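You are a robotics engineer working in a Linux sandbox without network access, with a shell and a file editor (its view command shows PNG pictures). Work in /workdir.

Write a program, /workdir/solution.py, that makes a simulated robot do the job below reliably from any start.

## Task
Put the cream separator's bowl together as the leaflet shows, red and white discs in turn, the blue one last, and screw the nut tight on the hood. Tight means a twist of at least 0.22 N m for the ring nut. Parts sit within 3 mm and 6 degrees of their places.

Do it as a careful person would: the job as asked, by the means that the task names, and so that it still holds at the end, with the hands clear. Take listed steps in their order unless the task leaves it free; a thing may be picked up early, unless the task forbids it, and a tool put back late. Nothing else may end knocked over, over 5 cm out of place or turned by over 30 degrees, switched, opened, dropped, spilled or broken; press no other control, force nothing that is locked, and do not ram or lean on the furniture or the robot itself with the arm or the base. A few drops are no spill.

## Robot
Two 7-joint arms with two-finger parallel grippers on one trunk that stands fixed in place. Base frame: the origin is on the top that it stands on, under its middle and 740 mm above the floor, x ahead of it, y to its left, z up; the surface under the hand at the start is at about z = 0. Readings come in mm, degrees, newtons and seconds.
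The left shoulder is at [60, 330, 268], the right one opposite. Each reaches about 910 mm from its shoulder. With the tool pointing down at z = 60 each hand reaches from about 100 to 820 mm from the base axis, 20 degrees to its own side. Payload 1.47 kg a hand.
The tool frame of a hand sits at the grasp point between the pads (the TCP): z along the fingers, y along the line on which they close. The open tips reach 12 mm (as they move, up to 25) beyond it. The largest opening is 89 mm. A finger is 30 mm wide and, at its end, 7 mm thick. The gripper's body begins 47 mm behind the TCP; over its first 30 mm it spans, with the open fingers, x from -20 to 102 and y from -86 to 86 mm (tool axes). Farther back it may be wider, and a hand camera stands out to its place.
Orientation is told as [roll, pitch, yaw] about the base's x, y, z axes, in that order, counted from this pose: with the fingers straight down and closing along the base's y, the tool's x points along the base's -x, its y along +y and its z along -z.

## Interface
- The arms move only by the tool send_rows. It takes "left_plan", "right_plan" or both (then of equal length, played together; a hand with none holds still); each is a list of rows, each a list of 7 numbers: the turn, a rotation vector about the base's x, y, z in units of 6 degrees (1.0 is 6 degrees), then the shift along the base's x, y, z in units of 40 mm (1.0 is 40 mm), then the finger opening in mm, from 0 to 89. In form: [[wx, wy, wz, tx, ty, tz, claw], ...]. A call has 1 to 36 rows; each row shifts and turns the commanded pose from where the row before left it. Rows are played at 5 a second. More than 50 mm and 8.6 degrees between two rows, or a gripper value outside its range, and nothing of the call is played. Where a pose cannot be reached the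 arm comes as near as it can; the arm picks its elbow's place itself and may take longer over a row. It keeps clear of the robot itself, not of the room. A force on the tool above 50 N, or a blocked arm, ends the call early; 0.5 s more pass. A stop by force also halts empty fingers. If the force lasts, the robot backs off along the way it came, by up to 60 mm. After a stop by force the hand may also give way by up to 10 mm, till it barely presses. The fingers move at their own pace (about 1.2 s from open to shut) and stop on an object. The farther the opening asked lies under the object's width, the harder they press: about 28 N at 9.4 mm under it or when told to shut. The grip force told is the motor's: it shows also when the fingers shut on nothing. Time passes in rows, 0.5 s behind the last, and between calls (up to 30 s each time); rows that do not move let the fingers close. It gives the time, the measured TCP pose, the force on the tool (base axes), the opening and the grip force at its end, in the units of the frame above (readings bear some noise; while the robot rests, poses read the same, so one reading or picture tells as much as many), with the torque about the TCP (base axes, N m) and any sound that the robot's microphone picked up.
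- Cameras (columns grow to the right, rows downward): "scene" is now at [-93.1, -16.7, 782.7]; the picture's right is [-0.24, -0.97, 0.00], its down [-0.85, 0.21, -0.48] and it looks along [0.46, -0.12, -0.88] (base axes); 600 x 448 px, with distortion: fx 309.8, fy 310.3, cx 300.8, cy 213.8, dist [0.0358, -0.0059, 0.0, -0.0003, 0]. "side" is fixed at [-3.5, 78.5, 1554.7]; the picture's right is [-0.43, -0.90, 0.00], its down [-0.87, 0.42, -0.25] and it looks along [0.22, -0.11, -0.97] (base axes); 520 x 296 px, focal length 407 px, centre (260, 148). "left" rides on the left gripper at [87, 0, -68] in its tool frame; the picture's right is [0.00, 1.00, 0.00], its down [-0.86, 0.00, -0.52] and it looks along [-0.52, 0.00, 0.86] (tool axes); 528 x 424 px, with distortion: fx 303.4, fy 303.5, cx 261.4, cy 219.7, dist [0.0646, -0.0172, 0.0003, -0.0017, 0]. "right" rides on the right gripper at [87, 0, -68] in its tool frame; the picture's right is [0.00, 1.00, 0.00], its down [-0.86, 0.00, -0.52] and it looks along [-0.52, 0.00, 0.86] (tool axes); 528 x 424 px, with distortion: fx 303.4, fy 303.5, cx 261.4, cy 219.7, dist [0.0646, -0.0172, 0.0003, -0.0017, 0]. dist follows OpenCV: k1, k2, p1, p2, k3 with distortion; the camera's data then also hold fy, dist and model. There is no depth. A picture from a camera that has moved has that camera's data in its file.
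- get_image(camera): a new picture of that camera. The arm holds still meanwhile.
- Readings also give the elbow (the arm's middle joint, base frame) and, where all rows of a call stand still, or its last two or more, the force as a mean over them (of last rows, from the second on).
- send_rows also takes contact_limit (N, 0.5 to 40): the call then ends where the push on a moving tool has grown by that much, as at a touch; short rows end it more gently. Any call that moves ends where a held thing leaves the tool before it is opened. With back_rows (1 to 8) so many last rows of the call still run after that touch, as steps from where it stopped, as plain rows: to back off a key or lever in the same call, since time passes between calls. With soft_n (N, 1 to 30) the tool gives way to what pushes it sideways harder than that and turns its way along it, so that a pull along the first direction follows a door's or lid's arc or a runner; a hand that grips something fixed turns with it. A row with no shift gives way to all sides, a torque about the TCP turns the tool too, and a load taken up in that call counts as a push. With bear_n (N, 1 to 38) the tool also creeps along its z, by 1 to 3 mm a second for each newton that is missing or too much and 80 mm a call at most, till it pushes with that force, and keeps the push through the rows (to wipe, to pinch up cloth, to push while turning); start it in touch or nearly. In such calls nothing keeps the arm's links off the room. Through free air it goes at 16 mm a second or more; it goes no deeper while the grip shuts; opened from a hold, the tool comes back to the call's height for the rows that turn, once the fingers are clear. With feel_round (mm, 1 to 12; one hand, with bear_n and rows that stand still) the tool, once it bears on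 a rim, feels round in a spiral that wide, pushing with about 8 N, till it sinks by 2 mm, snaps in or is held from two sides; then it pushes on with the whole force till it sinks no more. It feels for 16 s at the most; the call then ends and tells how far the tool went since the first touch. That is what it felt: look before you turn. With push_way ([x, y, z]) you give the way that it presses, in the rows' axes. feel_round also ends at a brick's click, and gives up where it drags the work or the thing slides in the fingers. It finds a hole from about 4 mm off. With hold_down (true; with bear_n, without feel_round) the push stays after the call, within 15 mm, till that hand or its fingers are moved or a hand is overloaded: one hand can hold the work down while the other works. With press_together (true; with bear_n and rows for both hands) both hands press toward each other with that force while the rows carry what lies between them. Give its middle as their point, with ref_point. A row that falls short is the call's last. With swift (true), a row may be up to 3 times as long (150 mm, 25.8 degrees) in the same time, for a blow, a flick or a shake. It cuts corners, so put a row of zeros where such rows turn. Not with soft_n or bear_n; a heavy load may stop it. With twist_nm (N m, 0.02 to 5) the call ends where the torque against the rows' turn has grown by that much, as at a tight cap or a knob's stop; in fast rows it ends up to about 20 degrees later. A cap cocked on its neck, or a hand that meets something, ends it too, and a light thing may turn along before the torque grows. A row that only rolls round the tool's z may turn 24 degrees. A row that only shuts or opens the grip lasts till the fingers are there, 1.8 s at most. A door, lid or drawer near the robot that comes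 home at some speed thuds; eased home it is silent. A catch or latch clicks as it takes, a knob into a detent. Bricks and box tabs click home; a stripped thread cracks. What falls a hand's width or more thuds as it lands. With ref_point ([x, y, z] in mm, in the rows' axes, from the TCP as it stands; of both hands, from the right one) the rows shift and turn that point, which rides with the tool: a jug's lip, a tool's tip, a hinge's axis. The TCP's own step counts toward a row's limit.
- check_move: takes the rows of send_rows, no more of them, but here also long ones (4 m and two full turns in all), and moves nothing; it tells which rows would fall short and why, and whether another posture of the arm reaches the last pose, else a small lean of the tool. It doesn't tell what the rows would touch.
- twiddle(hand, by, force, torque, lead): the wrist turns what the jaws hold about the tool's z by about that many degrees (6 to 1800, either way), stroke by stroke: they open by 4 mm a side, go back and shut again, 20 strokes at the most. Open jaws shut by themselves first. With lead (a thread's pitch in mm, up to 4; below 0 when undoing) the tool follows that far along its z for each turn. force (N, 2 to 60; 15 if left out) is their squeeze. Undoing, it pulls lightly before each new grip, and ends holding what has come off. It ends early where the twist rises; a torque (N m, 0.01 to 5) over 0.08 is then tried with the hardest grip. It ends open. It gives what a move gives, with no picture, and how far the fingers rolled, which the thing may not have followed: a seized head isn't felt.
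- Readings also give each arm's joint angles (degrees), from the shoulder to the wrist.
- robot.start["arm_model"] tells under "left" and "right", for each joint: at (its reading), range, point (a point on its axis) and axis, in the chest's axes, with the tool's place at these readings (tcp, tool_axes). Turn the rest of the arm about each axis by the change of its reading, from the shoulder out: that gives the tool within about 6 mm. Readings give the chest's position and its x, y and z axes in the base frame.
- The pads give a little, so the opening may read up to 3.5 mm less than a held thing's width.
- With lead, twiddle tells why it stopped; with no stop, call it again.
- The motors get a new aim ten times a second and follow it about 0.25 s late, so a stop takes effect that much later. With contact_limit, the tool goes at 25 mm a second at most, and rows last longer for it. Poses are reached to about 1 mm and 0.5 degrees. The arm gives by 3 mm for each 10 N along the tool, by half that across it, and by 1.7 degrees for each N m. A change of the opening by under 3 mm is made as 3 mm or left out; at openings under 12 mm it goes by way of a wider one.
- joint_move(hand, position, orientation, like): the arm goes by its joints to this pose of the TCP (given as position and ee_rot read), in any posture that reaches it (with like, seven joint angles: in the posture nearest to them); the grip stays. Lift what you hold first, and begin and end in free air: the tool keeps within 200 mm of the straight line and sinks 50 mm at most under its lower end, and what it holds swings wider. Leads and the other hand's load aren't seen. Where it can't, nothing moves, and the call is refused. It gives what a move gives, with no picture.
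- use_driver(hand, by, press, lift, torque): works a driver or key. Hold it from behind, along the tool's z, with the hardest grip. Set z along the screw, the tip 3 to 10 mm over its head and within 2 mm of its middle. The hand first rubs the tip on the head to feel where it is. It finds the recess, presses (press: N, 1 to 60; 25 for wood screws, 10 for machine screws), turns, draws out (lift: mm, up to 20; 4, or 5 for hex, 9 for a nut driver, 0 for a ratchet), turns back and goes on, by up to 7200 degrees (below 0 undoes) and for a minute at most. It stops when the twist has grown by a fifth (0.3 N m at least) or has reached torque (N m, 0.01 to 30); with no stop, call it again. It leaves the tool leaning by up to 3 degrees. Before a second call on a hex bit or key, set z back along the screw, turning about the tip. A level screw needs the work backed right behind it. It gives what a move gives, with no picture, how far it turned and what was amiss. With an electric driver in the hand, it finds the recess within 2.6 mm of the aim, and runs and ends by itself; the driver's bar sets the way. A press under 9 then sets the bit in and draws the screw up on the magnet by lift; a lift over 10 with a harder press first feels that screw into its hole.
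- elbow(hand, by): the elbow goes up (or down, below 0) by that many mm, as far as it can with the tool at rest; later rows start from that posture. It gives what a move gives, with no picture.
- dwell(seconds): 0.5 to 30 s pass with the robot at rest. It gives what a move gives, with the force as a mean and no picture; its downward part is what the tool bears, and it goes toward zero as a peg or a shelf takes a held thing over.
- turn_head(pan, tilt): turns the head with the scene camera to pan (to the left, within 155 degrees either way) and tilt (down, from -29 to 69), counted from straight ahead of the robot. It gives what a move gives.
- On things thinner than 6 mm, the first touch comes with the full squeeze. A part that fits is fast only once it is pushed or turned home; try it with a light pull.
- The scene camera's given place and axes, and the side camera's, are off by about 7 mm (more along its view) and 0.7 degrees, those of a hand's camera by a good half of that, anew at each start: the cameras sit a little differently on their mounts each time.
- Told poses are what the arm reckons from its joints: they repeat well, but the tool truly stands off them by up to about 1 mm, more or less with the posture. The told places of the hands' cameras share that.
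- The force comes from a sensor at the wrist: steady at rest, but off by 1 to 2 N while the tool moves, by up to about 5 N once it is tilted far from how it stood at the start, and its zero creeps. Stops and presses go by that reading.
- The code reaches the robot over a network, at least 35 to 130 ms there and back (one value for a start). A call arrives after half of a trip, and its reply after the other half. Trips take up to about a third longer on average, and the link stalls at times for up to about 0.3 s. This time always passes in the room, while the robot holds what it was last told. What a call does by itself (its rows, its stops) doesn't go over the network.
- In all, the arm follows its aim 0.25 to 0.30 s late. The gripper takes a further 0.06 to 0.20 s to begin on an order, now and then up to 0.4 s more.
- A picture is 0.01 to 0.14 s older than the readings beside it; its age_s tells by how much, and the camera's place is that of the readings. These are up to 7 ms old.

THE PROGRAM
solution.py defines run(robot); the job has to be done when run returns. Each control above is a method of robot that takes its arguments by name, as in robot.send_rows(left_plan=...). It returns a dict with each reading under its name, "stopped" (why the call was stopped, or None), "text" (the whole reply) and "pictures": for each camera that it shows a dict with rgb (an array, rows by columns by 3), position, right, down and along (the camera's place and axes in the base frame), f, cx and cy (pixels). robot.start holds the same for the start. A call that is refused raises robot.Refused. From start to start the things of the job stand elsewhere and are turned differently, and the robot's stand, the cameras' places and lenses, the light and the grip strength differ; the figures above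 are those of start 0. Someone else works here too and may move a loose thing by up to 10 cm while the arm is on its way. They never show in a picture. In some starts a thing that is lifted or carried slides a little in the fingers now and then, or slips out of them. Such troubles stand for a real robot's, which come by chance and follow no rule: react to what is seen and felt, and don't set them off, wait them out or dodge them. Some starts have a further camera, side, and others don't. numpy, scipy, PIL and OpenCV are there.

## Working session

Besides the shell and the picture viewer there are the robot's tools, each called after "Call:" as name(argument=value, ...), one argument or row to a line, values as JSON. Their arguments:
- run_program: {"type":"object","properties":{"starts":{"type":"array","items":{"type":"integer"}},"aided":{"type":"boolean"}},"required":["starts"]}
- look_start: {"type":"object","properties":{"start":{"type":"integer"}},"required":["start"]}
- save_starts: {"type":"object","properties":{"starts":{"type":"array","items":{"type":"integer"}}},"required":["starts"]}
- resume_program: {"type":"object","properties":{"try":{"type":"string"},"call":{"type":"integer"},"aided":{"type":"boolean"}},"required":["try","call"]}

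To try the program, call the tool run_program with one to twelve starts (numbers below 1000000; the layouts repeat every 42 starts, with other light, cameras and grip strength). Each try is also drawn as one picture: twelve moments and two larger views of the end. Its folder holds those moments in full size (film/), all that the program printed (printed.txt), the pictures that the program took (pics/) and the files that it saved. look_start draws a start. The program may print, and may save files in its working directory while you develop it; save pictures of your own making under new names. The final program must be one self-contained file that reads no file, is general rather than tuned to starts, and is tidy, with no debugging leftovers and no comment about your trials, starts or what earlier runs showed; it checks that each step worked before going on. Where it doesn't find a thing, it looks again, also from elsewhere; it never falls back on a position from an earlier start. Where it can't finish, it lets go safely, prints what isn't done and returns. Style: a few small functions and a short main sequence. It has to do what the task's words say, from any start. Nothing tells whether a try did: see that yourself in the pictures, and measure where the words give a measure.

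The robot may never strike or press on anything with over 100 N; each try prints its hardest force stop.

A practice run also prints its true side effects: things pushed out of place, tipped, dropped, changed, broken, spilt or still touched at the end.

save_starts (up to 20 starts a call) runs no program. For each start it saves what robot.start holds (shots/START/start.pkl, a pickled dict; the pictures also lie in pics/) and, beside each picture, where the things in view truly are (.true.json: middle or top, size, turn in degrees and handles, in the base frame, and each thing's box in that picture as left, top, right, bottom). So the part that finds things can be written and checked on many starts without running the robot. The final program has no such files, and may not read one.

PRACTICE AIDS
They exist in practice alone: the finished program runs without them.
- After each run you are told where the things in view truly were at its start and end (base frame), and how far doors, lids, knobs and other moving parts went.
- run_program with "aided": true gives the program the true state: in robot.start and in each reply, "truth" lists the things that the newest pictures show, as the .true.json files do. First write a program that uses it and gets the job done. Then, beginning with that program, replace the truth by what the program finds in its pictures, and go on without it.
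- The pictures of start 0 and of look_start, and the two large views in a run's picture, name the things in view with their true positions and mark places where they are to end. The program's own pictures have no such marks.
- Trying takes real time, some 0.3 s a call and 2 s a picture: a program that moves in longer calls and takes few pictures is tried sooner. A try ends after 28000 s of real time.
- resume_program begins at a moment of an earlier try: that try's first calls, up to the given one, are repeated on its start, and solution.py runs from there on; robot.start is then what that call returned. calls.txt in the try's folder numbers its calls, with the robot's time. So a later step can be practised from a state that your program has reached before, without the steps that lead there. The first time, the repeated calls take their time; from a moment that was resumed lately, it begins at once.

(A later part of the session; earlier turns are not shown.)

```bash
cd /workdir/dev && N=14 ./sm $(cd ../runs; ls -d 031_*)
```

```text
== 031_start421: 12 plans, 0 unflips, lowers 1 1 1 1 1 1 1 1 1 1 1, torque 1/4
set down [230.7 1.1 33.1 -27. 242.7] 30.996949933496396
== 031_start424: 12 plans, 1 unflips, lowers 1 1 1 1 1 1 1 1 1 1 1, torque 1/4
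[80] pick>lift>slide t137 l [135. -187.5 138.7] [0.2 45. 18.5] w 6.4 row 6 (row 6: the arm would meet the other arm; short by 17.0 mm and 0.0 degrees)
last look disc carrier [428.2 -78.7 0.] ev -inf
== 031_start426: 11 plans, 1 unflips, lowers 1 1 1 1 1 1 1 1 1 1 1, torque 1/4
== 031_start431: 16 plans, 0 unflips, lowers 1 1 1 1 1 1 1 19 1 1 1 1, torque 1/4
[173] put_on>travel>follow t299 l [432.6 144.5 210.8] [-0.3 -0.2 153.7] w 18.1 heard: thud | STOP the held thing left the tool
rests False red disc [279.7 -150. 42.] ev -inf
[268] pick>grip>set_fingers t470 r [238.4 -290. 55.] [0. -26.6 162.4] w 17.6 STOP the held thing left the tool
[318] put_on>travel>follow t559 r [258.5 -249.2 214.7] [0.4 -27.4 -177.] w 18.1 heard: thud | STOP the held thing left the tool
rests False white disc [282. -149.8 77.7] ev -inf
[355] put_on>travel>follow t620 l [190.9 -139.1 241.7] [0.1 0. 16.4] w 31.2 row 2 (row 2: the arm would meet the other arm; short by 5.0 mm and 2.0 degrees)
[356] put_on>travel>follow t620 l [190.9 -139.2 241.8] [0.1 0.1 16.3] w 31.2 row 1 (row 1: the arm would meet the other arm; short by 10.0 mm and 7.0 degrees)
[357] put_on>travel>follow t621 l [190.9 -139.2 241.8] [0.1 0.1 16.3] w 31.2 row 1 (row 1: the arm would meet the other arm; short by 8.0 mm and 8.0 degrees)
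[359] put_on>lower>slide t622 l [190.9 -139.1 241.7] [0.1 0.1 16.8] w 31.2 row 1 (row 1: the arm would meet the other arm; short by 7.0 mm and 8.0 degrees)
[360] put_on>lower>slide t623 l [196.7 -139.7 235.5] [0.1 0.1 22.4] w 31.2 row 1 (row 1: the arm would meet the other arm; short by 4.0 mm and 2.0 degrees)
[361] put_on>lower>slide t624 l [196.7 -139.7 235.6] [0.1 0. 22.3] w 31.2 row 1 (row 1: the arm would meet the other arm; short by 7.0 mm and 8.0 degrees)
[362] put_on>lower>slide t624 l [196.6 -139.7 235.6] [0.1 0. 22.3] w 31.2 row 1 (row 1: the arm would meet the other arm; short by 11.0 mm and 8.0 degrees)
[363] put_on>lower>slide t625 l [196.7 -139.7 235.6] [0.1 0. 22.3] w 31.2 row 1 (row 1: the arm would meet the other arm; short by 7.0 mm and 8.0 degrees)
[364] put_on>lower>slide t626 l [196.6 -139.7 235.6] [0.1 0. 22.3] w 31.2 row 1 (row 1: the arm would meet the other arm; short by 11.0 mm and 8.0 degrees)
== 031_start434: 13 plans, 1 unflips, lowers 1 1 1 1 1 1 1 1 1 1 1, torque 1/4
last look red disc [445.2 -510.1 0.] ev -inf
[241] put_on>travel>follow t441 l [47.1 226.5 273.] [-0.1 -27. 43.8] w 30.7 row 7 (row 7: the arm would meet the robot's body; short by 16.0 mm and 7.0 degrees)
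seen None
== 031_start437: 12 plans, 0 unflips, lowers 1 1 1 1 1 1 1 1 1 1 1, torque 1/4
set down [231.3 1.9 32.5 -27. 242.7] 31.005719100226536
== 031_start442: 14 plans, 1 unflips, lowers 1 1 1 1 1 1 1 1 1 1 1, torque 1/4
set down [307. -63.3 31.7 -15. 227.2] 31.200979534741293
[323] set_down>travel>follow t569 r [319.6 -300.7 266.4] [0. -14.9 -173.5] w 21.6 heard: thud | STOP the held thing left the tool
set down [306.8 -63.5 31.6 -15. 227.2] 31.194141537542613
== 031_start443: 11 plans, 0 unflips, lowers 1 2 1 1 1 1 1 1 1 1 1, torque 1/4
== 031_start445: 11 plans, 1 unflips, lowers 1 1 1 1 1 1 1 1 1 1 1, torque 1/4
== 031_start852: 12 plans, 0 unflips, lowers 1 2 1 1 1 1 1 1 1 1 1, torque 1/4
seen None
== 031_start855: 12 plans, 1 unflips, lowers 1 1 1 1 1 1 1 1 1 1 1, torque 1/4
last look white disc [445.2 75.5 0.] ev -inf
== 031_start858: 11 plans, 0 unflips, lowers 1 1 1 1 1 1 1 1 1 1 1, torque 1/4
```

```bash
cd /workdir/dev && cat src/a_head.py src/c_room.py
```

```text
"""Puts the cream separator's bowl together: ring, carrier, discs, hood, nut.

All parts are solids of revolution. They are found by colour, measured by fitting their
outlines to the edges in a picture, and threaded over the spindle by touch.
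Lengths are in mm and angles in degrees. A pose of a hand is (x, y, z, pitch, yaw).
"""
from collections import namedtuple
from contextlib import suppress
from itertools import cycle

import cv2
import numpy as np
from scipy.ndimage import gaussian_filter
from scipy.spatial.transform import Rotation

# grip: height of the finger tips on the part; width: its width there; tilts: how it can lie, the steadiest way last;
# patch: two circles (radius, height) in its colour and one around it; profile: its circles from the foot up.
Kind = namedtuple("Kind", "name colour grip width tilts patch profile")
# place: the middle of its foot; tilt: of its axis from the upright; lean: the heading that its top leans to.
Part = namedtuple("Part", "kind place tilt lean evidence", defaults=(0, 0, 0))
# foot: the part's foot in the tool frame; pitch: the hand's pitch at which the part is upright.
Load = namedtuple("Load", "kind foot pitch width")

BASE = Kind("bowl base", "green", None, None, (), ((51, 6), (54, 6), (85, 0)),
            ((48.3, 13), (48.3, 19), (38.7, 19), (38.7, 30.5), (29.8, 30.5), (29.8, 35),
             (13.4, 52.6), (8, 52.6), (8, 139), (6, 143.6), (4.8, 143.6)))
RING = Kind("sealing ring", "black", 0.8, 7, (18,), ((41.5, 6), (44, 6), (55, 6)),
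            ((46.4, 0), (46.4, 8), (39.3, 8), (39.3, 0)))
CARRIER = Kind("disc carrier", "white", 65.5, 23, (18, 106), ((30, 7), (22, 15), (44, 0)),
               ((36.6, 1.3), (15.1, 20.8), (15.1, 26.5), (11.9, 26.5), (11.9, 84), (8.2, 84)))
RED = Kind("red disc", "red", 21.7, 32, (25, 140, 180), CARRIER.patch,
           ((36.6, 1.3), (16, 21.5), (16, 26), (12.1, 26)))
WHITE = RED._replace(name="white disc", colour="white")
BLUE = Kind("blue disc", "blue", 24, 32, (25, 121, 180), CARRIER.patch,
            ((36.6, 1.3), (16, 21.5), (16, 35), (12.1, 35)))
HOOD = Kind("hood", "white", 90, 43, (12, 121, 90), ((36, 73), (27, 81), (50, 67)),
            ((43.7, 0), (42.8, 66.5), (21.5, 88.6), (21.5, 104), (8.5, 104)))
NUT = Kind("ring nut", "brass", 4, 36, (90,), ((15, 16), (11, 16), (27, 12)), ((17.7, 1), (17.7, 15.5), (8, 15.5)))
DISCS = (RED, WHITE, BLUE)

# The leaflet's order, each part with the height at which its foot comes to rest.
STEPS = ((RING, 20), (CARRIER, 34), (RED, 42), (WHITE, 50), (RED, 58), (WHITE, 66), (RED, 74),
         (WHITE, 82), (BLUE, 90), (HOOD, 28), (NUT, 132))

UP = np.array([0.0, 0.0, 1.0])
FINGER_TIP = 24.6       # beyond the TCP, with the fingers nearly shut
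CAMERA = np.array([86.5, 0, -68.3])     # in the tool frame
LOOK_HEIGHT = 200       # of the TCP, for a close look
CARRY_HEIGHT = 165      # of a carried part's foot, above the spindle
ROOMY = 30              # more clearance than this counts for nothing
LOOSE = (10, 10, 3, 8, 8)   # how far off the guess at a fallen part may be: x, y, z and two tilts
# Spheres that cover an arm: the middles of the hand's in the tool frame, and the radii of these and the forearm's.
HAND = np.array([[0, 30, 8], [0, -30, 8], [0, 48, -40], [0, -48, -40], [0, 0, -90], [0, 0, -165], [0, 0, -247],
                 [92, 0, -83]])
RADII = np.array([20, 20, 30, 30, 56, 50, 60, 33, 60, 55, 55, 65, 75])


class Stuck(Exception):
    """The job can't go on."""


def heading(angle):
    """Level unit vectors at these angles from the x axis."""
    a = np.radians(angle)
    return np.stack([np.cos(a), np.sin(a), np.zeros_like(a)], -1)


def bearing(v):
    return np.degrees(np.arctan2(v[..., 1], v[..., 0]))


def wrapped(angle):
    return (angle + 180) % 360 - 180


def length(v):
    return np.linalg.norm(v, axis=-1)


def unit(v):
    return v / np.maximum(length(v), 1e-9)[..., None]


def circle(radius, height):
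    return radius * heading(np.arange(0, 360, 22.5)) + height * UP


def turn(rotvec):
    return Rotation.from_rotvec(rotvec, degrees=True).as_matrix()


def leaning(pitch, yaw, roll=0):
    angles = np.stack(np.broadcast_arrays(roll, pitch, yaw), -1)
    return Rotation.from_euler("xyz", angles, degrees=True).as_matrix()


def tool_axes(pitch, yaw, roll=0):
    return leaning(pitch, yaw, roll) * [-1, 1, -1]


def circles(part, sizes):
    """Points on these circles (radius, height) about a part's axis."""
    return part.place + np.array([circle(*size) for size in sizes]) @ leaning(part.tilt, part.lean).T


def axis(part):
    return leaning(part.tilt, part.lean)[:, 2]


def middle(part):
    return circles(part, part.kind.profile)[[0, -2]].mean((0, 1))


def lying(kind, spot, tilt, lean):
    """A part that rests on the table at this tilt, with its foot over the spot."""
    part = Part(kind, spot, tilt, lean)
    return part._replace(place=spot - min(circles(part, kind.profile)[..., 2].min(), 0) * UP)


def grid(*axes):
    """All combinations of the given values, one to a row."""
    return np.stack(np.meshgrid(*axes, indexing="ij"), -1).reshape(-1, len(axes)).astype(float)


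def square(reach, step):
    """Level shifts that fill a square."""
    side = np.arange(-reach, reach + step / 2, step)
    return grid(side, side, [0])


# ---------------------------------------------------------------- the table and the arms

class Table:
    """What is known of the things on the table, and the two arms that work there."""

    def __init__(self, robot):
        self.robot, self.parts, self.built, self.steps = robot, [], [], list(STEPS)
        self.arms = [Arm(self, "left", 1), Arm(self, "right", -1)]
        self.wall = self.leaflet = self.places = None
        self.asides, self.misses = cycle((0, -25, 20)), []

    def nearer_arm(self):
        return min(self.arms, key=lambda arm: length(arm.spindle - arm.shoulder))

    def head_view(self):
        return View(self.robot.get_image(camera="scene")["pictures"]["scene"])

    def find_bounds(self):
        """Finds the wall and the leaflet, and from them the places where parts can stand."""
        pan, tilt = self.robot.start["head pan, tilt"]
        for aside in (25, -25, 0):
            view = self.head_view()
            self.wall = find_wall(view)
            self.leaflet = self.wall and find_leaflet(view, self.wall)
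            if self.leaflet:
                places = grid(np.arange(-100, 950, 5), np.arange(-850, 850, 5), [0])
                self.places = places[self.gap(places) > 5]
                for arm in self.arms:
                    arm.find_berth()
                return
            self.robot.turn_head(pan=float(pan + aside), tilt=float(tilt))
        raise Stuck("the table's far edge and the leaflet aren't to be seen")

    def gap(self, points, but=None):
        """The distance from each point to the nearest thing that stands on the table."""
        foot, angle = self.leaflet
        depth, across, height = (points - foot) @ heading(angle), (points - foot) @ heading(angle + 90), points[..., 2]
        gaps = [self.wall[1] - points @ heading(self.wall[0]),
                np.max([0.49 * height - 0.87 * depth, depth - 195, abs(across) - 212, height - 266], 0)]
        posts = [(np.zeros(3), 55, 900)] + [(arm.shoulder, 66, 300) for arm in self.arms]
        for part in self.parts + self.built[:1] + self.built[1:][-1:]:
            if but is None or length((part.place - but)[:2]) > 30:
                posts += [(rim.mean(0), radius + 1, rim[:, 2].max() + 2)
                          for rim, (radius, _) in zip(circles(part, part.kind.profile[:-1]), part.kind.profile)]
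        for place, radius, top in posts:
            out, over = length((points - place)[..., :2]) - radius, height - top
            gaps.append(np.where((out > 0) & (over > 0), np.hypot(out, over), np.maximum(out, over)))
        return np.min(gaps, 0)

    def note(self, view, *expected):
        """Adds what a picture shows; of two sightings at one place the better one stays."""
        kinds = list(dict.fromkeys(kind for kind, _ in self.steps)) + [BASE] * (not self.built)
        found = [*candidates(view, kinds, self.places), *(refind(view, part) for part in expected)]
        sightings, self.parts = self.parts + sort_out(view, found, self.built), []
        for part in sorted(sightings, key=lambda p: -p.evidence):
            if all(length(middle(part) - middle(p)) > 0.7 * (part.kind.profile[0][0] + p.kind.profile[0][0])
                   for p in self.parts):
                self.parts.append(part)

    def forget(self, part):
        self.parts = [p for p in self.parts if length(middle(p) - middle(part)) > 40]

    def known(self, kind):
        return best(p for p in self.parts if p.kind is kind)

    def glance(self):
        for arm in self.arms:
            arm.park()
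        self.note(self.head_view())

    def survey(self):
        """Looks over the table with the head and with each hand, from other places than the last time."""
        self.glance()
        aside = next(self.asides)
        for arm in self.arms:
            arm.opening = 89
            for azimuth in (55, 5, -45):
                poses = np.array([arm.polar(radius, azimuth + aside, 370, 25, 180 - 90 * arm.side)
                                  for radius in (430, 360, 290)])
                for pose in poses[arm.room(poses) >= ROOMY][:1]:
                    arm.travel(pose)
                    self.note(arm.view())

    def find(self, kind):
        """The best sighting of such a part; looks around first if there is none, or only a doubtful one."""
        for enough in (1.5, 0, 0):
            if not self.known(kind) or self.known(kind).evidence < enough:
                self.survey()
        if not self.known(kind):
            raise Stuck(f"no {kind.name} is to be seen")
        return self.known(kind)


class Arm:
    def __init__(self, table, hand, side):
        self.table, self.robot, self.hand, self.side = table, table.robot, hand, side
        self.shoulder = np.array([60.0, 330 * side, 268])
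        self.state, self.opening, self.parked = table.robot.start, 89, False
        self.load = self.spindle = None
        self.berth = self.polar(270, 65, 350, 0, 180)
        self.camera_error = np.zeros(6)

    def other(self):
        return next(arm for arm in self.table.arms if arm is not self)

    def at_spindle(self, part):
        return length((part.place - self.spindle)[:2]) < 30

    def read(self, name):
        return np.array(self.state[f"{self.hand}_{name}"], float)

    def frame(self):
        roll, pitch, yaw = self.read("ee_rot")
        return self.read("position"), tool_axes(pitch, yaw, roll)

    def pose(self):
        """The present pose, with the yaw counted on as the last joint is wound."""
        place, axes = self.frame()
        wound = bearing(place - self.shoulder) + 180 + self.side * self.read("joint angles")[6]
        return np.r_[place, bearing(axes[2, ::-2] * [-1, 1]), wound + wrapped(bearing(axes[:, 1]) - 90 - wound)]

    def polar(self, radius, azimuth, z, pitch, twist):
        """A pose told about the shoulder; at a twist of 180 the camera is on the far side."""
        return np.r_[(self.shoulder + radius * heading(self.side * azimuth))[:2], z, pitch, self.side * azimuth + twist]

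    def view(self):
        pic = self.robot.get_image(camera=self.hand)["pictures"][self.hand]
        view = View(pic, self.frame(), self.read("grip_width"))
        view.mount(self.camera_error)
        return view

    def posture(self, poses):
        """Elbow, wrist and the forearm's way in each pose, with the elbow up; told from the shoulder."""
        along = tool_axes(poses[:, 3], poses[:, 4])[:, :, 2]
        flange = poses[:, :3] - 247 * along - self.shoulder
        forearm = flange * [1, 1, 0]
        for _ in range(4):
            wrist = flange - 76 * unit(np.cross(along, np.cross(forearm, along)))
            span, way = length(wrist)[:, None], unit(wrist)
            ahead = np.clip((span ** 2 + 298 ** 2 - 351 ** 2) / (2 * span), -298, 298)
            elbow = ahead * way + np.sqrt(298 ** 2 - ahead ** 2) * unit(UP - way[:, 2:] * way)
            forearm = 0.975 * unit(wrist - elbow) + 0.221 * np.cross(unit(np.cross(UP, way)), unit(wrist - elbow))
        return elbow, wrist, forearm

    def spheres(self, poses):
        elbow, wrist, _ = self.posture(poses)
        hand = poses[:, None, :3] + HAND @ tool_axes(poses[:, 3], poses[:, 4]).transpose(0, 2, 1)
        return np.concatenate([hand, self.shoulder + np.linspace(wrist, elbow, 5, axis=1)], 1)

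    def room(self, poses, but=None):
        """The clearance in each pose: from things, the parked other arm, the ends of reach and a straight wrist."""
        axes, spheres, other = tool_axes(poses[:, 3], poses[:, 4]), self.spheres(poses), self.other()
        elbow, wrist, forearm = self.posture(poses)
        others = np.r_[other.spheres(other.berth[None])[0], [other.shoulder]]
        gaps = np.minimum(self.table.gap(spheres, but), (length(spheres[:, :, None] - others) - [*RADII, 105]).min(2))
        hinge = np.cross(forearm, axes[:, :, 2])
        bent_back = np.minimum((hinge * unit(np.cross(UP, wrist))).sum(1), 0)
        return np.min([(gaps - RADII).min(1), (spheres[..., 2] - RADII)[:, 2:].min(1) + 10,
                       length(wrist) - 135, 2 * (642 - length(wrist)),
                       200 * (np.sqrt(abs(length(hinge) ** 2 - bent_back ** 2)) - 0.25),
                       172 - abs(bearing((forearm[:, None] @ axes)[:, 0]))], 0)

    def rows(self, poses, step=45):
        """Rows that lead from where the hand is through these poses."""
        shifts = np.diff(np.r_[[self.read("position")], poses[:, :3]], axis=0)
        turns = Rotation.from_matrix(np.r_[[self.frame()[1]], tool_axes(poses[:, 3], poses[:, 4])])
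        spins = (turns[1:] * turns[:-1].inv()).as_rotvec(degrees=True)
        counts = 1 + np.maximum(length(shifts) / step, length(spins) / 8.3).astype(int)
        rows = np.repeat(np.c_[spins / 6, shifts / 40] / counts[:, None], counts, axis=0)
        return [[*row, self.opening] for row in rows.tolist()]

    def still(self, count=1):
        return [[0, 0, 0, 0, 0, 0, self.opening]] * count

    def send(self, rows, **options):
        """Plays the rows; returns why they were stopped, if they were."""
        for first in range(0, len(rows), 36):
            self.state = self.robot.send_rows(**{f"{self.hand}_plan": rows[first:first + 36]}, **options)
            if self.state["stopped"]:
                break
        return self.state["stopped"]

    def set_fingers(self, opening):
        self.opening = opening
        self.send(self.still())

    def slide(self, goal, step=30, **options):
        """Goes straight to a pose nearby."""
        return self.send(self.rows(goal[None], step) + self.still(), **options)

    def swing(self, goal, inward, upward):
        """A way to the goal that swings about the shoulder, drawn in and raised in its middle."""
        ends = [np.r_[length((p[:3] - self.shoulder)[:2]), bearing(p[:3] - self.shoulder), p[2:]]
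                for p in (self.pose(), goal)]
        bulge = np.interp(np.arange(200), [0, 50, 149, 199], [0, 1, 1, 0])[:, None]
        fine = np.linspace(*ends, 200) + bulge * [-inward, 0, upward, 0, 0]
        fine[:, :2] = (self.shoulder + fine[:, :1] * heading(fine[:, 1]))[:, :2]
        steps = np.diff(fine, axis=0)
        effort = np.r_[0, np.maximum(length(steps[:, :3]) / 40, length(steps[:, 3:]) / 7).cumsum()]
        marks = np.linspace(0, effort[-1], int(effort[-1]) + 2)[1:]
        return np.transpose([np.interp(marks, effort, column) for column in fine.T])

    def way_to(self, goal):
        return min((self.swing(goal, *detour) for detour in grid([0, 100, 200], [0, 70, 140])), key=self.crowding)

    def travel(self, goal):
        """Goes to a pose above the parts by the clearest way, once the other arm is out of it."""
        self.other().park()
        self.unflip()
        self.follow(self.way_to(goal))

    def follow(self, way):
        """Follows a way piece by piece and keeps the elbow up, where the clearances expect it."""
        self.parked = False
        for piece in np.array_split(way, 1 + len(way) // 8):
            if self.send(self.rows(piece) + self.still()):
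                break
            sag = self.shoulder[2] + self.posture(piece)[0][-1, 2] - self.read("elbow")[2]
            if sag > (40 if self.table.gap(self.read("elbow")) > 180 else 10):
                self.state = self.robot.elbow(hand=self.hand, by=float(sag))

    def crowding(self, way):
        room = self.room(way)
        if self.load:
            feet = way[:, :3] + tool_axes(way[:, 3], way[:, 4]) @ self.load.foot
            room = np.minimum(room, self.table.gap(feet, self.spindle) - 45)
        return (np.maximum(ROOMY - room, 0) ** 2).sum() + len(way)

    def flipped(self):
        joints = self.read("joint angles")
        return abs(joints[2]) > 85 or joints[5] < 0

    def unflip(self):
        """Rights a shoulder or wrist that has flipped over, away from the wall."""
        azimuth = 30 if self.table.gap(self.polar(400, 30, 900, 0, 180)[:3]) > 330 else -55
        goal = self.polar(400, azimuth, 390, 0, 180)
        for _ in range(4):
            with suppress(self.robot.Refused):
                if self.flipped():
                    self.follow(self.way_to(goal))
                    self.state = self.robot.joint_move(hand=self.hand, position=goal[:3].tolist(),
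                                                       orientation=[0, 0, float(wrapped(goal[4]))],
                                                       like=[-azimuth, -14, 0, 104, 0, 90, 0])

    def find_berth(self):
        """Picks where the arm folds away: to its own side, as far as the wall allows."""
        poses = np.array([self.polar(270, azimuth, 350, 0, 180 - 60 * self.side) for azimuth in range(65, -30, -5)])
        self.berth = poses[np.minimum(self.room(poses), 1.5 * ROOMY).argmax()]

    def park(self):
        if not self.parked:
            self.unflip()
            self.follow(self.way_to(self.berth))
            self.parked = True
```

```bash
cd /workdir/dev && cat src/d_job.py
```

```text
# ---------------------------------------------------------------- planning a grip

def holds(part):
    """The ways to hold a part.

    The ring is taken by its wall, aslant, so that the hand passes the spindle. A fallen disc is taken
    across its rim. Other fallen parts can be stood up at a pitch under 90; at more they can only be moved.
    """
    kind = part.kind
    if part.tilt < 60:
        for pitch, aside in grid([45], [-42.8, 42.8]) if kind is RING else grid([0, 15, -15, 27, -27], [0]):
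            tip = np.array([-11 * np.sign(pitch), aside, FINGER_TIP])
            height = kind.grip + 4 * abs(heading(pitch)[1])
            yield Load(kind, tip - height * UP @ tool_axes(pitch, 0), pitch, kind.width)
    elif kind in DISCS:
        for pitch in (125, -125, 153, -153, 165, -165, 180):
            yield Load(kind, 5 * UP - 1.3 * UP @ tool_axes(pitch, 0), pitch, 73)
    else:
        height, depth = {CARRIER: (58, 19), HOOD: (108, 12), NUT: (19, 14)}[kind]
        for pitch in (45, -45, -27, 63, 80, 100, 125):
            yield Load(kind, depth * UP - height * UP @ tool_axes(pitch, 0), pitch, kind.width)


def pose_for(load, part, yaw):
    """The pose, near that yaw, in which the hand has this hold on the part."""
    if part.tilt % 180:
        yaw += wrapped(2 * (part.lean - yaw)) / 2
    pitch = wrapped(load.pitch + np.copysign(part.tilt, heading(yaw - part.lean)[0]))
    return np.r_[part.place - tool_axes(pitch, yaw) @ load.foot, pitch, yaw]


def raised(pose, by):
    return pose + [0, 0, by, 0, 0]


def backed(pose, by=45):
    """The pose drawn back along the tool, till the fingers are clear of the part."""
    along = tool_axes(*pose[3:])[:, 2]
    return pose - np.r_[by * along / max(-along[2], 0.7), 0, 0]


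def lookout(pose):
    return raised(backed(pose), max(LOOK_HEIGHT - backed(pose)[2], 0))


def stance(arm, load, part):
    """The clearest pose with this hold on the part, as a mark for it and the pose."""
    outward = bearing(part.place - arm.shoulder)
    twists = (part.lean - outward + np.array([0, 180])) % 360 if part.tilt % 180 else np.arange(30, 331, 10)
    poses = [pose_for(load, part, outward + twist) for twist in twists]
    lift = max(CARRY_HEIGHT - part.place[2], 0)
    ways = np.array([np.linspace([p, backed(p)], [raised(p, lift), lookout(p)], 4) for p in poses])
    room = arm.room(ways.reshape(-1, 5), part.place).reshape(len(poses), -1).min(1)
    marks = np.minimum(room, ROOMY) * (1 + room.clip(0, 80) / 1000 - abs(twists - 180) / 1000)
    return marks.max(), poses[marks.argmax()]


def can_put_on(arm, load):
    steepest = {RING: 45, NUT: 0}.get(load.kind, 27)
    return abs(load.pitch) <= steepest and stance(arm, load, Part(load.kind, arm.spindle + 33 * UP))[0] > 8


def plan_grip(table, part):
    """Picks the arm, the hold and the yaw for a part, with an eye on putting it in."""
    options = []
    for arm in table.arms:
        for load in holds(part):
            mark, pose = stance(arm, load, part)
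            if mark > -10:      # the spheres are this much wider than the arm
                mark -= 60 * (mark < 0) + 40 * (abs(load.pitch) > 90) + 12 * (not can_put_on(arm, load))
                mark -= 0.3 * abs(pose[3]) + 0.01 * length(part.place - arm.shoulder)
                options.append((mark - 4 * table.misses.count((arm, load.pitch)), arm, load, pose[4]))
    print('plan', show(part), [(round(o[0]), o[1].hand, int(o[2].pitch), round(o[3])) for o in sorted(options, key=lambda o: -o[0])[:3]])
    return max(options, key=lambda option: option[0], default=[None] * 4)[1:]


# ---------------------------------------------------------------- handling

def holding(arm):
    return bool(arm.load) and abs(arm.read("grip_width") - arm.load.width) < 5


def look_closely(arm, part):
    """The part as the hand's camera finds it now, or None if it isn't there like that."""
    arm.table.forget(part)
    arm.table.note(arm.view(), part)
    return best(p for p in arm.table.parts
                if p.kind is part.kind and length(p.place - part.place) < 20 and axis(p) @ axis(part) > 0.94)


def grip(arm, load, part, yaw):
    """Closes the fingers on the part, if a last look finds it still there; tells whether they hold it."""
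    arm.opening = min(load.width + (9 if part.kind is RING else 18), 89)
    if arm.slide(backed(pose_for(load, part, yaw)), contact_limit=4):
        return False
    seen = measure([arm.view()], part, (3, 3, 2, 2, 2) if part.place[2] else (3, 3))
    print('last look', show(seen))
    if seen.evidence < -1.5:
        arm.table.forget(part)
        return False
    arm.slide(pose_for(load, seen, yaw), contact_limit=4)
    arm.set_fingers(max(load.width - 14, 0))
    place, axes = arm.frame()
    arm.load = load._replace(foot=np.where([1, 0, 1], (seen.place - place) @ axes, load.foot))
    arm.table.forget(part)
    return holding(arm)


def release(arm):
    if arm.load:
        arm.set_fingers(min(arm.load.width + (7 if arm.load.kind is RING else 16), 89))
        arm.load = None


def let_go(arm):
    """Opens the fingers, takes the hand up and looks at what is under it."""
    release(arm)
    pose = arm.pose()
    arm.slide(raised(pose, max(LOOK_HEIGHT + 20 - pose[2], 0)))
    arm.set_fingers(89)
    return arm.view()


def lift(arm):
    """Raises the load to the carrying height, gently at first; tells whether it came along."""
    place, axes = arm.frame()
    goal = raised(arm.pose(), max(CARRY_HEIGHT - (place + axes @ arm.load.foot)[2], 20))
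    return not (arm.slide(raised(arm.pose(), 8), contact_limit=10) or arm.slide(goal, step=20)) and holding(arm)


def pick(table, part):
    """Tries to take the part; returns the arm that has it, or None."""
    arm, load, yaw = plan_grip(table, part)
    if not arm:
        table.forget(part)
        return None
    arm.opening = 89
    arm.travel(lookout(pose_for(load, part, yaw)))
    if not arm.at_spindle(part):
        part = look_closely(arm, part)
        print('seen', show(part))
    if part and grip(arm, load, part, yaw) and lift(arm):
        return arm
    table.misses.append((arm, load.pitch))
    if part:
        table.note(let_go(arm))
    return None


def hand_over(giver):
    """Passes a disc that is held across its rim to the other hand, which takes it by the neck."""
    taker, kind = giver.other(), giver.load.kind
    load = next(holds(Part(kind, None)))
    offers = [Part(kind, row[:3], abs(giver.load.pitch) / 2, -giver.side * row[3])
              for row in grid([260, 320, 380, 440], [-150, -75, 0, 75, 150], [200, 330], [60, 90, 120])]
    part = max(offers, key=lambda p: min(stance(giver, giver.load, p)[0], stance(taker, load, p)[0]))
    given, taken = stance(giver, giver.load, part)[1], stance(taker, load, part)[1]
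    print('offer', show(part), stance(giver, giver.load, part), stance(taker, load, part))
    giver.travel(giver.polar(280, -15, 260, 0, 180 - 45 * giver.side))
    giver.travel(given)
    taker.opening = 89
    taker.follow(taker.way_to(backed(taken, 80)))
    keeper, leaver = (taker, giver) if holding(giver) and grip(taker, load, part, taken[4]) else (giver, taker)
    release(leaver)
    leaver.slide(backed(leaver.pose(), 80))
    return keeper


def free_spots(arm):
    """Free spots on the table, where the arm nearer to the spindle can take a part from straight above."""
    taker, spots = arm.table.nearer_arm(), arm.spindle + square(300, 40)
    marks = np.minimum(arm.table.gap(spots), 90) - 0.05 * length(spots - arm.spindle)
    marks -= np.maximum(abs(length((spots - taker.shoulder)[:, :2]) - 430) - 150, 0)
    return spots[np.argsort(-marks)[:25]]


def set_down(arm):
    """Puts the load on a free spot, upright if the hold allows it."""
    load = arm.load
    tilt = load.kind.tilts[-1] if abs(load.pitch) > 90 else 0
    parts = [lying(load.kind, spot, tilt, bearing(spot - arm.shoulder) + 120 * arm.side) for spot in free_spots(arm)]
    part = max(parts, key=lambda p: min(stance(arm, load, p)[0], 20))
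    goal = stance(arm, load, part)[1]
    print('set down', goal, stance(arm, load, part)[0])
    arm.travel(raised(goal, CARRY_HEIGHT))
    if holding(arm):
        arm.slide(raised(goal, -6), contact_limit=3)
        arm.table.parts.append(part._replace(evidence=2))
    arm.table.note(let_go(arm))


def turn_over(arm):
    """Stands the nut on a free spot and turns it over there, in two quarter turns."""
    def pose(site, pitch, height, aside=0):
        spot, yaw = site
        return np.r_[spot + height * UP - tool_axes(pitch, yaw) @ [aside, 0, 22], pitch, yaw]

    sites = [(spot, bearing(spot - arm.shoulder) + twist) for spot in free_spots(arm) for twist in (90, 120, 240, 270)]
    site = max(sites, key=lambda s: arm.room(np.array([pose(s, pitch, 60) for pitch in (-45, 0, 45)])).min())
    arm.travel(pose(site, 0, CARRY_HEIGHT))
    arm.slide(pose(site, 0, 3), contact_limit=3)
    for aside, before, after in ((-10, 8, 18), (10, 18, 8)):
        if holding(arm):
            arm.set_fingers(NUT.width + 7)
            arm.slide(pose(site, 45, before + 8, aside), contact_limit=4)
            arm.slide(pose(site, 45, before, aside), contact_limit=4)
            arm.set_fingers(NUT.width - 14)
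            arm.slide(pose(site, 45, 30, aside))
            arm.slide(pose(site, -45, 30, aside))
            arm.slide(pose(site, -45, after - 4, aside), contact_limit=3)
    arm.table.parts.append(Part(NUT, site[0], evidence=2))
    arm.table.note(let_go(arm))


# ---------------------------------------------------------------- the job

def look_around(arm, place):
    """Pictures of the spindle from all sides."""
    away, views = place - arm.shoulder, []
    for twist, z in ((60, 200), (180, 200), (300, 200), (240, 270), (120, 270)):
        arm.travel(arm.polar(min(length(away[:2]), 640), arm.side * bearing(away), z, 0, twist))
        views.append(arm.view())
    return views


def calibrate(arm, place):
    """Learns from the base how the hand's camera sits and where this arm finds the spindle."""
    views = look_around(arm, place)
    seen = np.array([next(likely_places(view, BASE, place + square(60, 3)), place) for view in views[:3]])
    bias = np.mean([(seen.mean(0) - p) @ view.tool[1] for p, view in zip(seen, views)], 0)
    guess = np.r_[bias, 0, 0, 0, seen.mean(0)[:2]]

    def pose(x, view):
        view.mount((guess + x)[:6])
        return np.r_[(guess + x)[6:], 0], np.eye(3)

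    x, share, _ = fit(BASE, views, pose, (5, 5, 5, 0.5, 0.5, 0.5, 5, 5), (8, 6, 4, 3, 2, 2))
    print('cal', guess + x, share)
    if share < 0.7:
        raise Stuck("the spindle can't be measured")
    arm.camera_error, arm.spindle = (guess + x)[:6], np.r_[(guess + x)[6:], 0]


def centre(arm, goal):
    """The goal, corrected for how far the load has slid along the pads."""
    place, axes = arm.frame()
    expected = Part(arm.load.kind, place + axes @ arm.load.foot)
    off = match([arm.view()], expected, np.linspace(-10, 10, 41)[:, None] * heading(goal[4])).place - expected.place
    print('in hand', off)
    return goal - np.r_[off, 0, 0] if expected.kind is RING or length(off) > 2.5 else goal


def lower(arm, goal):
    """Lowers the load over the spindle; where it catches, tries again in a spiral. Returns how far it stays short."""
    tries = 0
    while tries < 18 and holding(arm) and arm.pose()[2] > goal[2] + 4:
        aim, height = goal + np.r_[0.85 * np.sqrt(tries) * heading(137.5 * tries), 0, 0], arm.pose()[2]
        arm.slide(raised(aim, height + 1 - goal[2]), contact_limit=6)
        arm.slide(raised(aim, -7 if arm.load.kind is NUT else -2), contact_limit=4)
        goal, tries = (aim, 0) if arm.pose()[2] < height - 2 else (goal, tries + 1)
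    return arm.pose()[2] - goal[2]


def screw_down(arm):
    """Runs the nut down its five turns of thread; tells whether it came tight, and not too early."""
    top, arm.opening = arm.pose(), NUT.width + 16
    for turned in range(500, 3500, 500):
        arm.state = arm.robot.twiddle(hand=arm.hand, by=500, torque=0.35, lead=2)
        if "torque" in (arm.state["stopped"] or ""):
            return turned > 1500
        arm.slide(np.r_[raised(top, -min(turned / 180, 9))[:4], arm.pose()[4]])
    return False


def on_spindle(arm, seated):
    """The part as it sits or hangs on the spindle, seen from all sides, or None."""
    views = look_around(arm, arm.spindle)
    if seated.kind is RING:     # its outline is much like the base's, so its colour decides
        askew = [Part(RING, seated.place + 6 * UP + off * heading(lean), min(1.6 * off, 20), lean)
                 for off, lean in grid(range(4, 22, 2), range(0, 360, 10))]
        part = best(ring._replace(evidence=colouring(views, ring) - 0.55) for ring in [seated, *askew])
    else:
        higher = [match(views, seated._replace(place=seated.place + rise * UP), grid(*[range(-6, 7, 2)] * 3))
                  for rise in np.arange(6, 150 - seated.place[2], 12)]
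        part = best(measure(views, guess, (3, 3, 3, 6, 6)) for guess in (seated, best(higher)))
    print('on spindle', show(part))
    return part if part.evidence > 0 else None


def nudge(table, off):
    """Pushes a ring that hangs off the middle toward its seat, with shut fingers.

    It is pushed at its low side; where that hangs beside the flange, the high side is stroked down instead.
    """
    hooked, options = length(off) > 11, []
    out, path = (-unit(off), ((27, 53), (38, 36))) if hooked else (unit(off), ((76, 23), (53, 23)))
    for arm in table.arms:
        tips = [arm.spindle + radius * out + z * UP for radius, z in ((path[0][0], 170), *path, (76, 60))]
        for yaw in bearing(arm.spindle - arm.shoulder) + np.arange(30, 331, 10):
            if 0 < heading(yaw) @ out < (0.6 if hooked else 1):
                way = np.array([np.r_[tip - tool_axes(45, yaw) @ [-11, 0, FINGER_TIP], 45, yaw] for tip in tips])
                options.append((arm.room(way, arm.spindle).min(), arm, way))
    room, arm, way = max(options, key=lambda option: option[0])
    print('nudge', room, arm.hand, hooked, way[2])
    if room > 0:
        arm.opening = 0
        arm.travel(way[0])
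        for pose in way[1:]:
            arm.slide(pose, contact_limit=10)
        let_go(arm)


def inspect(arm, seated, felt):
    """Lets go and tells whether the part is in its place; one that isn't is noted where it is."""
    view = let_go(arm)
    print('rests', felt, show(measure([view], seated, (1, 1, 2, 1, 1))))
    if felt and seated.kind is not RING and measure([view], seated, (1, 1, 2, 1, 1)).evidence > 0.5:
        return True
    arm.table.note(view)
    for _ in range(8):
        part = on_spindle(arm, seated)
        if not part:
            return felt
        if part.place[2] < seated.place[2] + 3 and part.tilt < 12 and (felt or part.kind is not NUT):
            return True
        if part.kind is not RING:
            arm.table.parts.append(part._replace(evidence=np.inf, tilt=0 if part.kind is NUT else part.tilt))
            return False
        nudge(arm.table, (part.place - seated.place) * [1, 1, 0])
    raise Stuck("the sealing ring hangs beside its seat")


def put_on(arm, seat):
    """Carries the load to the spindle and lets it down; tells whether it is then in its place."""
    kind, felt = arm.load.kind, False
    lowest = {RING: 33, NUT: 141}.get(kind, max(seat, 55) if kind in DISCS else seat)
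    goal = stance(arm, arm.load, Part(kind, arm.spindle + lowest * UP))[1]
    arm.travel(raised(goal, CARRY_HEIGHT - lowest))
    if holding(arm):
        short = lower(arm, centre(arm, goal))
        caught, upside_down = short > 15, short < -4    # a nut that is upside down passes the thread
        if (caught or upside_down) and holding(arm) and lift(arm):
            (set_down if caught else turn_over)(arm)
            return False
        felt = short < 4 and holding(arm) and (kind is not NUT or screw_down(arm))
    return inspect(arm, Part(kind, arm.spindle + seat * UP), felt)


def try_step(table, kind, seat):
    """Tries once to get a part of this kind onto its seat; tells whether it is there."""
    part, nearer = table.find(kind), table.nearer_arm()
    arm = pick(table, part)
    if not arm:
        return nearer.at_spindle(part) and inspect(nearer, Part(kind, nearer.spindle + seat * UP), False)
    if not part.tilt and can_put_on(arm, arm.load):
        return put_on(arm, seat)
    set_down(hand_over(arm) if kind in DISCS and abs(arm.load.pitch) > 90 else arm)
    return False


def do_step(table, kind, seat):
    """Puts a part in; what slips, topples or catches is taken up again."""
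    if not any(try_step(table, kind, seat) for _ in range(14)):
        raise Stuck(f"the {kind.name} doesn't go on")
    table.built.append(Part(kind, table.built[0].place + seat * UP))
    table.steps, table.misses = table.steps[1:], []


def get_ready(table):
    """Finds the bounds, the spindle and the parts."""
    table.find_bounds()
    table.glance()
    base = table.find(BASE)
    for arm in table.arms[::-1]:
        calibrate(arm, base.place)
    table.parts, table.built = [], [Part(BASE, table.nearer_arm().spindle)]
    table.survey()


def clear_hands(table):
    """Puts down what is still held and folds the arms away."""
    for arm in table.arms:
        if holding(arm) and lift(arm):
            set_down(arm)
        elif arm.load:
            let_go(arm)
    if table.leaflet:
        for arm in table.arms:
            arm.park()


def run(robot):
    table = Table(robot)
    try:
        get_ready(table)
        for kind, seat in STEPS:
            do_step(table, kind, seat)
    except (Stuck, robot.Refused) as why:
        print(f"Not done: {why}. Still to go on: {', '.join(kind.name for kind, _ in table.steps)}.")
    with suppress(robot.Refused):
        clear_hands(table)
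```

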